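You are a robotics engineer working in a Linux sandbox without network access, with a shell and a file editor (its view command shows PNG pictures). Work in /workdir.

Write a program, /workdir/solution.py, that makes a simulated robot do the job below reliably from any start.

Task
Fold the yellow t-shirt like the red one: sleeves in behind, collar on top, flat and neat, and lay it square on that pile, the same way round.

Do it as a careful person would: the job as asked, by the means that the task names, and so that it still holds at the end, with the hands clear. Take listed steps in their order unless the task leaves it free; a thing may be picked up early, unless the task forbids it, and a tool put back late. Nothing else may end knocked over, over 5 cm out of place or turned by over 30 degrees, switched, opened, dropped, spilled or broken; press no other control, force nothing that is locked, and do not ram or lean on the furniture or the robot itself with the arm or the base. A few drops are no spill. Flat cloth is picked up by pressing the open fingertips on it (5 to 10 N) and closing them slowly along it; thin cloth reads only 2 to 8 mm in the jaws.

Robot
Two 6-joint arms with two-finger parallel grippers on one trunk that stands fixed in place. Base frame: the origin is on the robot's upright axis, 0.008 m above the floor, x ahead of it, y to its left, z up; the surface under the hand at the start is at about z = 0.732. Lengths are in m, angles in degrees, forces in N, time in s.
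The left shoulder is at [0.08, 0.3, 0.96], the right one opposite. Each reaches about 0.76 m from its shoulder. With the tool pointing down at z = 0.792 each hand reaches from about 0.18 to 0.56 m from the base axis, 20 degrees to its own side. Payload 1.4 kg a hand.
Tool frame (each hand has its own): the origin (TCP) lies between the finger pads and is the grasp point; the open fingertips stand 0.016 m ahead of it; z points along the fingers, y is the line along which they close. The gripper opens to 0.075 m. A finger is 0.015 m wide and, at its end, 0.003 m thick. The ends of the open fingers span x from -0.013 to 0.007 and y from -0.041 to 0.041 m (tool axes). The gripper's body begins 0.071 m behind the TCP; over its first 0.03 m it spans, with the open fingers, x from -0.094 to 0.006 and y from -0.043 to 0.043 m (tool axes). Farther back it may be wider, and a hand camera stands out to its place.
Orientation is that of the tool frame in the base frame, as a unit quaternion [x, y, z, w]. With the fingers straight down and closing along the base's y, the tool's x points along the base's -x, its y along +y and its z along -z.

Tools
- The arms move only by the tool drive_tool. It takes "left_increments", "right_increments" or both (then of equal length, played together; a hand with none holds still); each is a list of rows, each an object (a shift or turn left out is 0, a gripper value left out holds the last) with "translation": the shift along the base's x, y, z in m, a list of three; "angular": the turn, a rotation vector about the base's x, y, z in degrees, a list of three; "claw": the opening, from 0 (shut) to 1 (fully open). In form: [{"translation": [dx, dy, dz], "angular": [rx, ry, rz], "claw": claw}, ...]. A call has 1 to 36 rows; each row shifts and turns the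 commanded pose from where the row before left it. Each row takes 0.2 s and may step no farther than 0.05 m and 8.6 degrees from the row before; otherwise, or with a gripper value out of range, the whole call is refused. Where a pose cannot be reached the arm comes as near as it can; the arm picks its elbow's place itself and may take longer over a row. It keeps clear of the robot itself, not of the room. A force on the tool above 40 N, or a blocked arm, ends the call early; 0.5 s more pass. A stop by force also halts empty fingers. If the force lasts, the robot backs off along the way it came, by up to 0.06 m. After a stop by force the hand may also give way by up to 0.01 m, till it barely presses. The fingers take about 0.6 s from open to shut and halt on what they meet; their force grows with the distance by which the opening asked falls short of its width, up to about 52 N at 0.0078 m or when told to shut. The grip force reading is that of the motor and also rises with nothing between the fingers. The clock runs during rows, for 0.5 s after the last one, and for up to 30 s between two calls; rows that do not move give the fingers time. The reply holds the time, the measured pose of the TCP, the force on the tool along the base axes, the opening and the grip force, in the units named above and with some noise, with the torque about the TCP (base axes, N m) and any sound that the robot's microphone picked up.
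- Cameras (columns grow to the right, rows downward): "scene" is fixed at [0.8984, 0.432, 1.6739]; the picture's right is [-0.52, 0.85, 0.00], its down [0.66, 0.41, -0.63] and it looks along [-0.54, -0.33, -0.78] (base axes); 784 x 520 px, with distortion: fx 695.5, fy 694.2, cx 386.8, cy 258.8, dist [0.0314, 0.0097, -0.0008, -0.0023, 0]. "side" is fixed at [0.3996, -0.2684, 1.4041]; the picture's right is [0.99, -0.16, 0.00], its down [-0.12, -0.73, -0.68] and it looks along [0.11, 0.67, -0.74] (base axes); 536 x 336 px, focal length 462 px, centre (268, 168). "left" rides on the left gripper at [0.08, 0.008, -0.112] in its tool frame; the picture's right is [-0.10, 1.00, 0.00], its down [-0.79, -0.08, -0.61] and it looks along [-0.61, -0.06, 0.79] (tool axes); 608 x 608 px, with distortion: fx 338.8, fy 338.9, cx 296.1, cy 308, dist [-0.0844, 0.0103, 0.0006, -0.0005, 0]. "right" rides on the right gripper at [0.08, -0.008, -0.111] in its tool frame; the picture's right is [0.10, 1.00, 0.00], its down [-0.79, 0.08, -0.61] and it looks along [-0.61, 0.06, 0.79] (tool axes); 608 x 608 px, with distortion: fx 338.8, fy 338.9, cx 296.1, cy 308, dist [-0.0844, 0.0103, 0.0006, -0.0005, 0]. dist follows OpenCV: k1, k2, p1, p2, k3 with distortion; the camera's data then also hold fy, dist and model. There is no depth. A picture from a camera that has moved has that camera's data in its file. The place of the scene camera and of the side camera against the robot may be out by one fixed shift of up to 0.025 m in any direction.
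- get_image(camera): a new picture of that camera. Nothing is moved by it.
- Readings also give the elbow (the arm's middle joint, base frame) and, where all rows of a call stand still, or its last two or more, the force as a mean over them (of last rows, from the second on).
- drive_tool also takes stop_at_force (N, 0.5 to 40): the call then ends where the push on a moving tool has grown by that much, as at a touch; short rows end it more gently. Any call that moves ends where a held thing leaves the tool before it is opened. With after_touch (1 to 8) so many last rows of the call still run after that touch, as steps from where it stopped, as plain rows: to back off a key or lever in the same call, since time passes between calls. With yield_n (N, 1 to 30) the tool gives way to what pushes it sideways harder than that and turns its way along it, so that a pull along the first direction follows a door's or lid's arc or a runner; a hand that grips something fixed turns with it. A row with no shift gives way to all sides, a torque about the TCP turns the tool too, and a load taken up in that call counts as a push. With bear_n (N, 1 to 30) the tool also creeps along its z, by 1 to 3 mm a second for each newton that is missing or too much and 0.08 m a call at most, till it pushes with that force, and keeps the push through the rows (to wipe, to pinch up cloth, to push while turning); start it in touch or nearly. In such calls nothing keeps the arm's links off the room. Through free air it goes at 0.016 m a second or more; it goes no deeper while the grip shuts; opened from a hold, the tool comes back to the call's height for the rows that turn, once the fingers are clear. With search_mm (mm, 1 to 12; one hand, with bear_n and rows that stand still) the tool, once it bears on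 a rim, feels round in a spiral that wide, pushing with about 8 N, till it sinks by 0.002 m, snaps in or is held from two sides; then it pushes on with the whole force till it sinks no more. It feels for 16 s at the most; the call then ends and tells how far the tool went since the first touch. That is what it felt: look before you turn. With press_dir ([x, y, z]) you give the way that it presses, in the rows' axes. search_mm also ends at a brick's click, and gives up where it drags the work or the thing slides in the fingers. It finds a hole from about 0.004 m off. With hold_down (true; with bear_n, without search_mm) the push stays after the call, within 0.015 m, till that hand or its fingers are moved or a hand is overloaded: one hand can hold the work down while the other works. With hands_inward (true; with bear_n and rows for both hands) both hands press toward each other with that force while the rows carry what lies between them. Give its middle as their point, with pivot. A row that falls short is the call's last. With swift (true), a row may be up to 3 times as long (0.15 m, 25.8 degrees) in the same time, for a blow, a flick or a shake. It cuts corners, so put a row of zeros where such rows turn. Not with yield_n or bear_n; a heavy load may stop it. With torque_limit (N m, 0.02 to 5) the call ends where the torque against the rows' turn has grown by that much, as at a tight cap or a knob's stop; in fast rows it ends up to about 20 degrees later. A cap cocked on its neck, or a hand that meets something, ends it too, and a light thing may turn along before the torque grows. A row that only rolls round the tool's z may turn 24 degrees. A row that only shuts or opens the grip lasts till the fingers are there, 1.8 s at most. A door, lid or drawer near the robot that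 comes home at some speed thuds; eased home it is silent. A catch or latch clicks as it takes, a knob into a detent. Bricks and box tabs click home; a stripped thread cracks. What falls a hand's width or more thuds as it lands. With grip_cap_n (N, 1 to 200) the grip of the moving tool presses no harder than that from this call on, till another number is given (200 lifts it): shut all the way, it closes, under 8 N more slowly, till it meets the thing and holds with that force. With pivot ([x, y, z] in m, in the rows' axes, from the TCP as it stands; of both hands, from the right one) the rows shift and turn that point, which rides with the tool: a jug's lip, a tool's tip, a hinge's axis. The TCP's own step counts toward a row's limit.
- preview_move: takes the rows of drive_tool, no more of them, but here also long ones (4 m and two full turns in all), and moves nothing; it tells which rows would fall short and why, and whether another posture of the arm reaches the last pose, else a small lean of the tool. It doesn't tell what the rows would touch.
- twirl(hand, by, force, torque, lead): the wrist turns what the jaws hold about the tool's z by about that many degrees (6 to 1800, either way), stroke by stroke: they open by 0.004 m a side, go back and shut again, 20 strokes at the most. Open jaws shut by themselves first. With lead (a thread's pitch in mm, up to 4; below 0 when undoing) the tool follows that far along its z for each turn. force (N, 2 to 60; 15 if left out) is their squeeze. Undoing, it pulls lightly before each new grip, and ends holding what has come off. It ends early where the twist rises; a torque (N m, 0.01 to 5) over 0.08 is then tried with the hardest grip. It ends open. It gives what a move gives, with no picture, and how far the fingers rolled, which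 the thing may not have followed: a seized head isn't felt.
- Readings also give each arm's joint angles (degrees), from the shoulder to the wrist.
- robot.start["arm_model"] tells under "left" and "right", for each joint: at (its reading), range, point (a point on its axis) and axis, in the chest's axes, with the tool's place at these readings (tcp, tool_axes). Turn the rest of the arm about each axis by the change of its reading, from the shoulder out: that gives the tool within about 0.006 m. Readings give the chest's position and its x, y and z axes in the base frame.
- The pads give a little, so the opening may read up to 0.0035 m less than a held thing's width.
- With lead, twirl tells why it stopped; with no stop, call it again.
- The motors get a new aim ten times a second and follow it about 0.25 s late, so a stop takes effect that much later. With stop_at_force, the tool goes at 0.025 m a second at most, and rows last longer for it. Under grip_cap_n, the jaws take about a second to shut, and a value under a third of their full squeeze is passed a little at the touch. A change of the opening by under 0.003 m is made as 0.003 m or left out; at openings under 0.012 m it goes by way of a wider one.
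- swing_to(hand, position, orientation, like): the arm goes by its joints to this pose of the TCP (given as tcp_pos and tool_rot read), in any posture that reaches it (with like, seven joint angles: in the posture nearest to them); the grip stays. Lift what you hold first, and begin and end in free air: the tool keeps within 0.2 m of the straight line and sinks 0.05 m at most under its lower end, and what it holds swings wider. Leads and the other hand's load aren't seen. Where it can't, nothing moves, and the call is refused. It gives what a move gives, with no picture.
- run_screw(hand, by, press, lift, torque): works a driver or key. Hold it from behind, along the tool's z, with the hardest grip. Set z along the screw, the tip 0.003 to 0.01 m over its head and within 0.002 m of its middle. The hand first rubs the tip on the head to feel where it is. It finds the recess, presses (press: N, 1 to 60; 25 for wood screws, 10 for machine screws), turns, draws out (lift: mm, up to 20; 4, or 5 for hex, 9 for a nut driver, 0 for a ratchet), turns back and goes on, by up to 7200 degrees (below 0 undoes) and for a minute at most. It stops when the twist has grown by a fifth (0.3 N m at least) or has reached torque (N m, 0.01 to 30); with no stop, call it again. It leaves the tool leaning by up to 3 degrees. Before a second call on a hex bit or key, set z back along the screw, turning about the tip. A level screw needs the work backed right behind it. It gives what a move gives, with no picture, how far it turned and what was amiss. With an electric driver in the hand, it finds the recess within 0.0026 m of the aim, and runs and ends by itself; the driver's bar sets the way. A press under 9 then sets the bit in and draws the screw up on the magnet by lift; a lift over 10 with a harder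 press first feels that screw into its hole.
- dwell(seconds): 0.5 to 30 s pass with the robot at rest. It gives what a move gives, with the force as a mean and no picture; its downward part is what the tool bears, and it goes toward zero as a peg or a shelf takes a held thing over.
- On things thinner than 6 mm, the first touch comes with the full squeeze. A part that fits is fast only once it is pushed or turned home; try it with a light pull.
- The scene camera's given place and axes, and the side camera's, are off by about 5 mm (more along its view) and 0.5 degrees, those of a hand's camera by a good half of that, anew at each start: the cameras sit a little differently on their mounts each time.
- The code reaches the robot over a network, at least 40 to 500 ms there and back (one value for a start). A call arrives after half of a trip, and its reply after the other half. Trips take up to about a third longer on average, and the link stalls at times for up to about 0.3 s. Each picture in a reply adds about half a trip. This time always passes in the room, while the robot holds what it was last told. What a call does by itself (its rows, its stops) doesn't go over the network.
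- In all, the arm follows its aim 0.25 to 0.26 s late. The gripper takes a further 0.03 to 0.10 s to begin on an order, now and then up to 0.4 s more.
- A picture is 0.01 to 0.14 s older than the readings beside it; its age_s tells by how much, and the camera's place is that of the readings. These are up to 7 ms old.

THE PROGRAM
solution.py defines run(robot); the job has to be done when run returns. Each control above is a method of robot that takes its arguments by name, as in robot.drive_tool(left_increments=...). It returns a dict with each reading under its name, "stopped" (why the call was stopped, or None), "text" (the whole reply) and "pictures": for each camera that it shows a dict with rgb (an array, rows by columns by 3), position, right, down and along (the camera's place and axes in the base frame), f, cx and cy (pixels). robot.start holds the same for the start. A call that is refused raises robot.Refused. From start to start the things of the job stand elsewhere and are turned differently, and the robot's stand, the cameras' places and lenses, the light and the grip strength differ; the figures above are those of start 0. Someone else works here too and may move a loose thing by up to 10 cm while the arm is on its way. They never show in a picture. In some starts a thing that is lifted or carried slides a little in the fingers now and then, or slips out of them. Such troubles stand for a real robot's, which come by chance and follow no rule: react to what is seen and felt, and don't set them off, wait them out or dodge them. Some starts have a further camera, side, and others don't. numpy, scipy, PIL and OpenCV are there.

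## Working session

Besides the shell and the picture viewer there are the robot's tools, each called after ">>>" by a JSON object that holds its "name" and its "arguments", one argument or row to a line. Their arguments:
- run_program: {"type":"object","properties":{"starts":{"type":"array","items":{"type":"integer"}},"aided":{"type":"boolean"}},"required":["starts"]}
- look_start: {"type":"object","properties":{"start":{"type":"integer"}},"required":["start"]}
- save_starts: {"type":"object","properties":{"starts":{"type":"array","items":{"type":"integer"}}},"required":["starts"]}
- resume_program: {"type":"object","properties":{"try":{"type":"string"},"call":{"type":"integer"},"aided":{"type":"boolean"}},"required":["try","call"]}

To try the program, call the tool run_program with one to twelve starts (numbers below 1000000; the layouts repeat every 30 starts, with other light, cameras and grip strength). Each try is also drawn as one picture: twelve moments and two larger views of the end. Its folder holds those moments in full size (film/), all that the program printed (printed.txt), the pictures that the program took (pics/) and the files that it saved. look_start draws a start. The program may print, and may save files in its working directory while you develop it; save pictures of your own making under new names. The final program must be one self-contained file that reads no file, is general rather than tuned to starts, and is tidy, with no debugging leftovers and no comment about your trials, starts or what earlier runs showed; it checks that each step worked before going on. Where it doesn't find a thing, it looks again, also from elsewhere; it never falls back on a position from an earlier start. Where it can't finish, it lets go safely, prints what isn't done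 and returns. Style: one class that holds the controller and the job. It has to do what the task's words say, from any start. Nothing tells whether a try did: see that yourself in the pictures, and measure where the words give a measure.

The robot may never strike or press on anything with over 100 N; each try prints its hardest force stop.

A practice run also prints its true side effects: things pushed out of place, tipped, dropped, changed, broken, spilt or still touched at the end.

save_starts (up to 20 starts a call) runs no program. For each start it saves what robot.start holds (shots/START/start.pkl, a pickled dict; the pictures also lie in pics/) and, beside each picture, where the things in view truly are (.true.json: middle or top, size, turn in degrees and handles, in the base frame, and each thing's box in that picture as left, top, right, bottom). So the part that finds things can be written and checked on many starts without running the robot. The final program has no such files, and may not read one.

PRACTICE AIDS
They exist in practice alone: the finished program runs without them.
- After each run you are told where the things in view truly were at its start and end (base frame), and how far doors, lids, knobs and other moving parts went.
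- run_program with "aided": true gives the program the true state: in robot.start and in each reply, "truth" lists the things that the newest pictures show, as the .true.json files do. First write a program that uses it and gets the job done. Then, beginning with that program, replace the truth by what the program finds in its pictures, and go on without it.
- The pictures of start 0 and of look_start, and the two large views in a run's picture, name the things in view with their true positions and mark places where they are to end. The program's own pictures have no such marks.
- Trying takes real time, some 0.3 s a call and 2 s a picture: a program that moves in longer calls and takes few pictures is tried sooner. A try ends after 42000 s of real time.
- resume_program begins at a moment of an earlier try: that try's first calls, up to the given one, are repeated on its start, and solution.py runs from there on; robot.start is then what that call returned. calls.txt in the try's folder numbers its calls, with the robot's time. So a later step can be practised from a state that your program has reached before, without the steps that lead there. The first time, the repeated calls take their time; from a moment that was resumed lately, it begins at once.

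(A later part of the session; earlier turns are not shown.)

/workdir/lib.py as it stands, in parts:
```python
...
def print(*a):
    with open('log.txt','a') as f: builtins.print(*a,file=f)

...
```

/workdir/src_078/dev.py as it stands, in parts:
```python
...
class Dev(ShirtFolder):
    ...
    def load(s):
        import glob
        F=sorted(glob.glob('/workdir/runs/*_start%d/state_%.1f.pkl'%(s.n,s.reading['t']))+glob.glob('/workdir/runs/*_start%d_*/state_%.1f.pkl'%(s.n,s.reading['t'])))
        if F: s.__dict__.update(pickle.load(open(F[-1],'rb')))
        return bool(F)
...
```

View /workdir/pics/m.png

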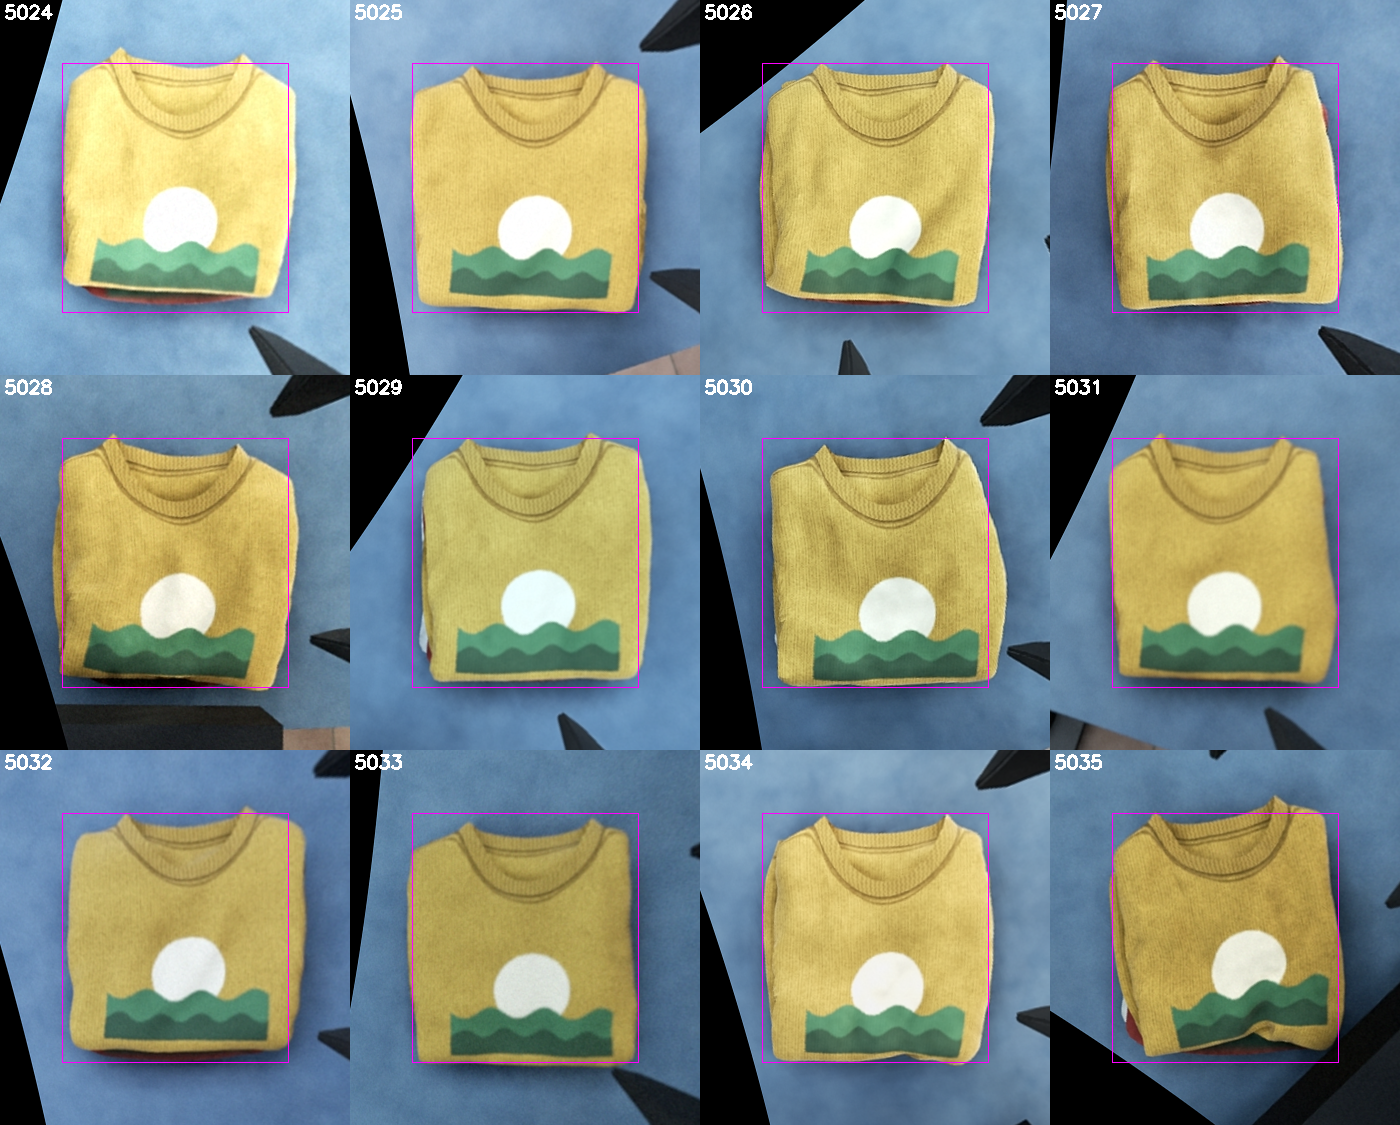

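```bash
cd /workdir && python3 - <<'E'
import glob,re,json,cv2,numpy as np
rows=[]
for d in sorted(glob.glob('runs/078_*')+glob.glob('runs/079_*')+glob.glob('runs/080_*')):
    s=''.join({'drive_tool':'d','dwell':'w','get_image':'i','swing_to':'s'}[l.split()[3]] for l in open(d+'/calls.txt') if len(l.split())>3)
    parts=s.split('wii')[9:]
    print(d[-4:],len(s),'|'.join(parts))
    if sum(bool(re.fullmatch('d+id{4,}',p)) for p in parts)>4 or len(s) not in(136,145):
        fs=[f for f in sorted(glob.glob(d+'/pics/*right.png'))]
        P=[np.array(json.load(open(f[:-3]+'json'))['position']) for f in fs]
        ref=max(P,key=lambda p:sum(np.linalg.norm(p-q)<0.015 for q in P))
        fs=[f for f,p in zip(fs,P) if np.linalg.norm(p-ref)<0.015][1:]
        ims=[cv2.resize(cv2.imread(f)[:430,90:608],(216,180),interpolation=cv2.INTER_AREA) for f in fs[:8]]
        ims+=[0*ims[0]]*(8-len(ims)); r=np.hstack(ims); cv2.putText(r,d[-4:],(4,18),0,0.6,(255,255,255),2); rows.append(r)
cv2.imwrite('pics/retries.png',np.vstack(rows))
E
```

```text
5000 136 dddidddd|dddidddd|dddidddd|dddidddd|ddiidd|dddddwidwidididddddwidddddddwidddd
5001 136 dddidddd|dddidddd|dddidddd|dddidddd|ddiidd|dddddwidwidididddddwidddddddwidddd
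5002 136 dddidddd|dddidddd|dddidddd|dddidddd|ddiidd|dddddwidwidididddddwidddddddwidddd
5003 147 dddidddd|dddidddd|dddidddd|dddidddd|dddidddd|ddiidd|dddddwidwidididddddwidddddddwidddd
5004 145 dddidddd|dddidddd|dddidddd|dddidddd|ddiddd|ddiidd|dddddwidwidididddddwidddddddwidddd
5005 156 dddidddd|dddidddd|ddiddd|dddidddd|dddidddd|ddiidd|dddddwidwidididddddwidddddddwidddddddddwidddd
5006 145 dddidddd|dddidddd|dddidddd|dddidddd|ddiddd|ddiidd|dddddwidwidididddddwidddddddwidddd
5007 145 dddidddd|dddidddd|dddidddd|dddidddd|ddiddd|ddiidd|dddddwidwidididddddwidddddddwidddd
5008 136 dddidddd|dddidddd|dddidddd|dddidddd|ddiidd|dddddwidwidididddddwidddddddwidddd
5009 136 dddidddd|dddidddd|dddidddd|dddidddd|ddiidd|dddddwidwidididddddwidddddddwidddd
5010 148 dddidddd|dddidddd|dddidddd|dddidddds|dddidddd|ddiidd|dddddwidwidididddddwidddddddwidddd
5011 145 dddidddd|dddidddd|dddidddd|dddidddd|ddiddd|ddiidd|dddddwidwidididddddwidddddddwidddd
5012 145 dddidddd|dddidddd|dddidddd|dddidddd|ddiddd|ddiidd|dddddwidwidididddddwidddddddwidddd
5013 156 dddidddd|dddidddd|dddidddd|dddidddd|dddidddd|ddiddd|ddiidd|dddddwidwidididddddwidddddddwidddd
5014 145 dddidddd|dddidddd|dddidddd|dddidddd|ddiddd|ddiidd|dddddwidwidididddddwidddddddwidddd
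5015 145 dddidddd|dddidddd|dddidddd|dddidddd|ddiddd|ddiidd|dddddwidwidididddddwidddddddwidddd
5016 136 dddidddd|dddidddd|dddidddd|dddidddd|ddiidd|dddddwidwidididddddwidddddddwidddd
5017 158 dddidddd|dddidddd|dddidddd|dddidddd|ddiidd|dddddwidwidididddddwidddddddwidddddddddwidddddddddwidddd
5018 145 dddidddd|dddidddd|dddidddd|dddidddd|ddiddd|ddiidd|dddddwidwidididddddwidddddddwidddd
5019 145 dddidddd|dddidddd|dddidddd|dddidddd|ddiddd|ddiidd|dddddwidwidididddddwidddddddwidddd
5020 136 dddidddd|dddidddd|dddidddd|dddidddd|ddiidd|dddddwidwidididddddwidddddddwidddd
5021 136 dddidddd|dddidddd|dddidddd|dddidddd|ddiidd|dddddwidwidididddddwidddddddwidddd
5022 145 dddidddd|dddidddd|dddidddd|dddidddd|ddiddd|ddiidd|dddddwidwidididddddwidddddddwidddd
5023 156 dddidddd|dddidddd|dddidddd|dddidddd|dddidddd|ddiddd|ddiidd|dddddwidwidididddddwidddddddwidddd
5024 136 dddidddd|dddidddd|dddidddd|dddidddd|ddiidd|dddddwidwidididddddwidddddddwidddd
5025 136 dddidddd|dddidddd|dddidddd|dddidddd|ddiidd|dddddwidwidididddddwidddddddwidddd
5026 136 dddidddd|dddidddd|dddidddd|dddidddd|ddiidd|dddddwidwidididddddwidddddddwidddd
5027 136 dddidddd|dddidddd|dddidddd|dddidddd|ddiidd|dddddwidwidididddddwidddddddwidddd
5028 156 dddidddd|dddidddd|dddidddd|dddidddd|dddidddd|ddiddd|ddiidd|dddddwidwidididddddwidddddddwidddd
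5029 136 dddidddd|dddidddd|dddidddd|dddidddd|ddiidd|dddddwidwidididddddwidddddddwidddd
5030 136 dddidddd|dddidddd|dddidddd|dddidddd|ddiidd|dddddwidwidididddddwidddddddwidddd
5031 136 dddidddd|dddidddd|dddidddd|dddidddd|ddiidd|dddddwidwidididddddwidddddddwidddd
5032 136 dddidddd|dddidddd|dddidddd|dddidddd|ddiidd|dddddwidwidididddddwidddddddwidddd
5033 158 dddidddd|dddidddd|dddidddd|dddidddd|dddidddd|ddiidd|dddddwidwidididddddwidddddddwidddddddddwidddd
5034 145 dddidddd|dddidddd|dddidddd|dddidddd|ddiddd|ddiidd|dddddwidwidididddddwidddddddwidddd
5035 145 dddidddd|dddidddd|ddiddd|dddidddd|dddidddd|ddiidd|dddddwidwidididddddwidddddddwidddd
```

View /workdir/pics/retries.png

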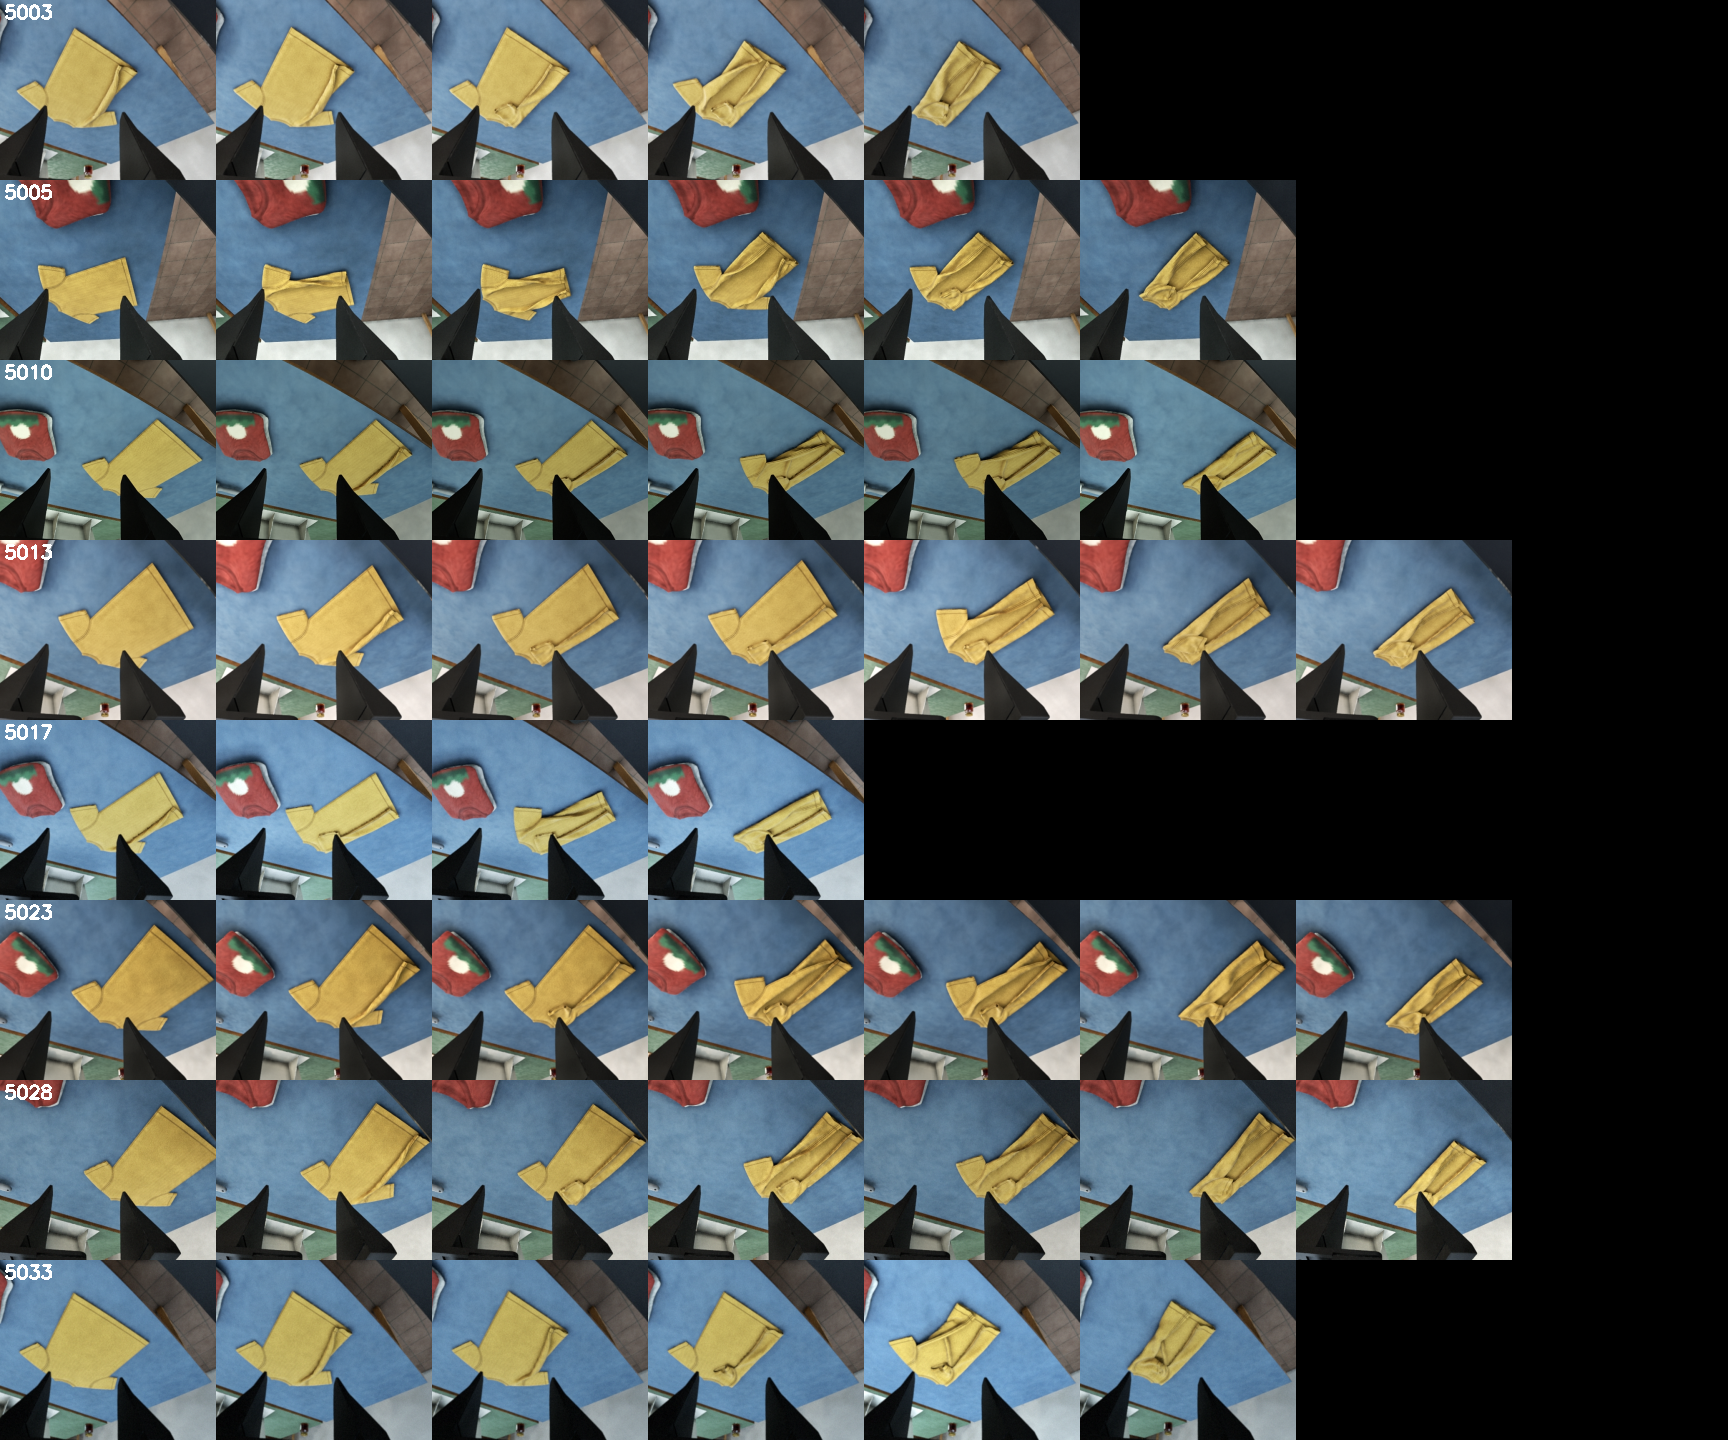

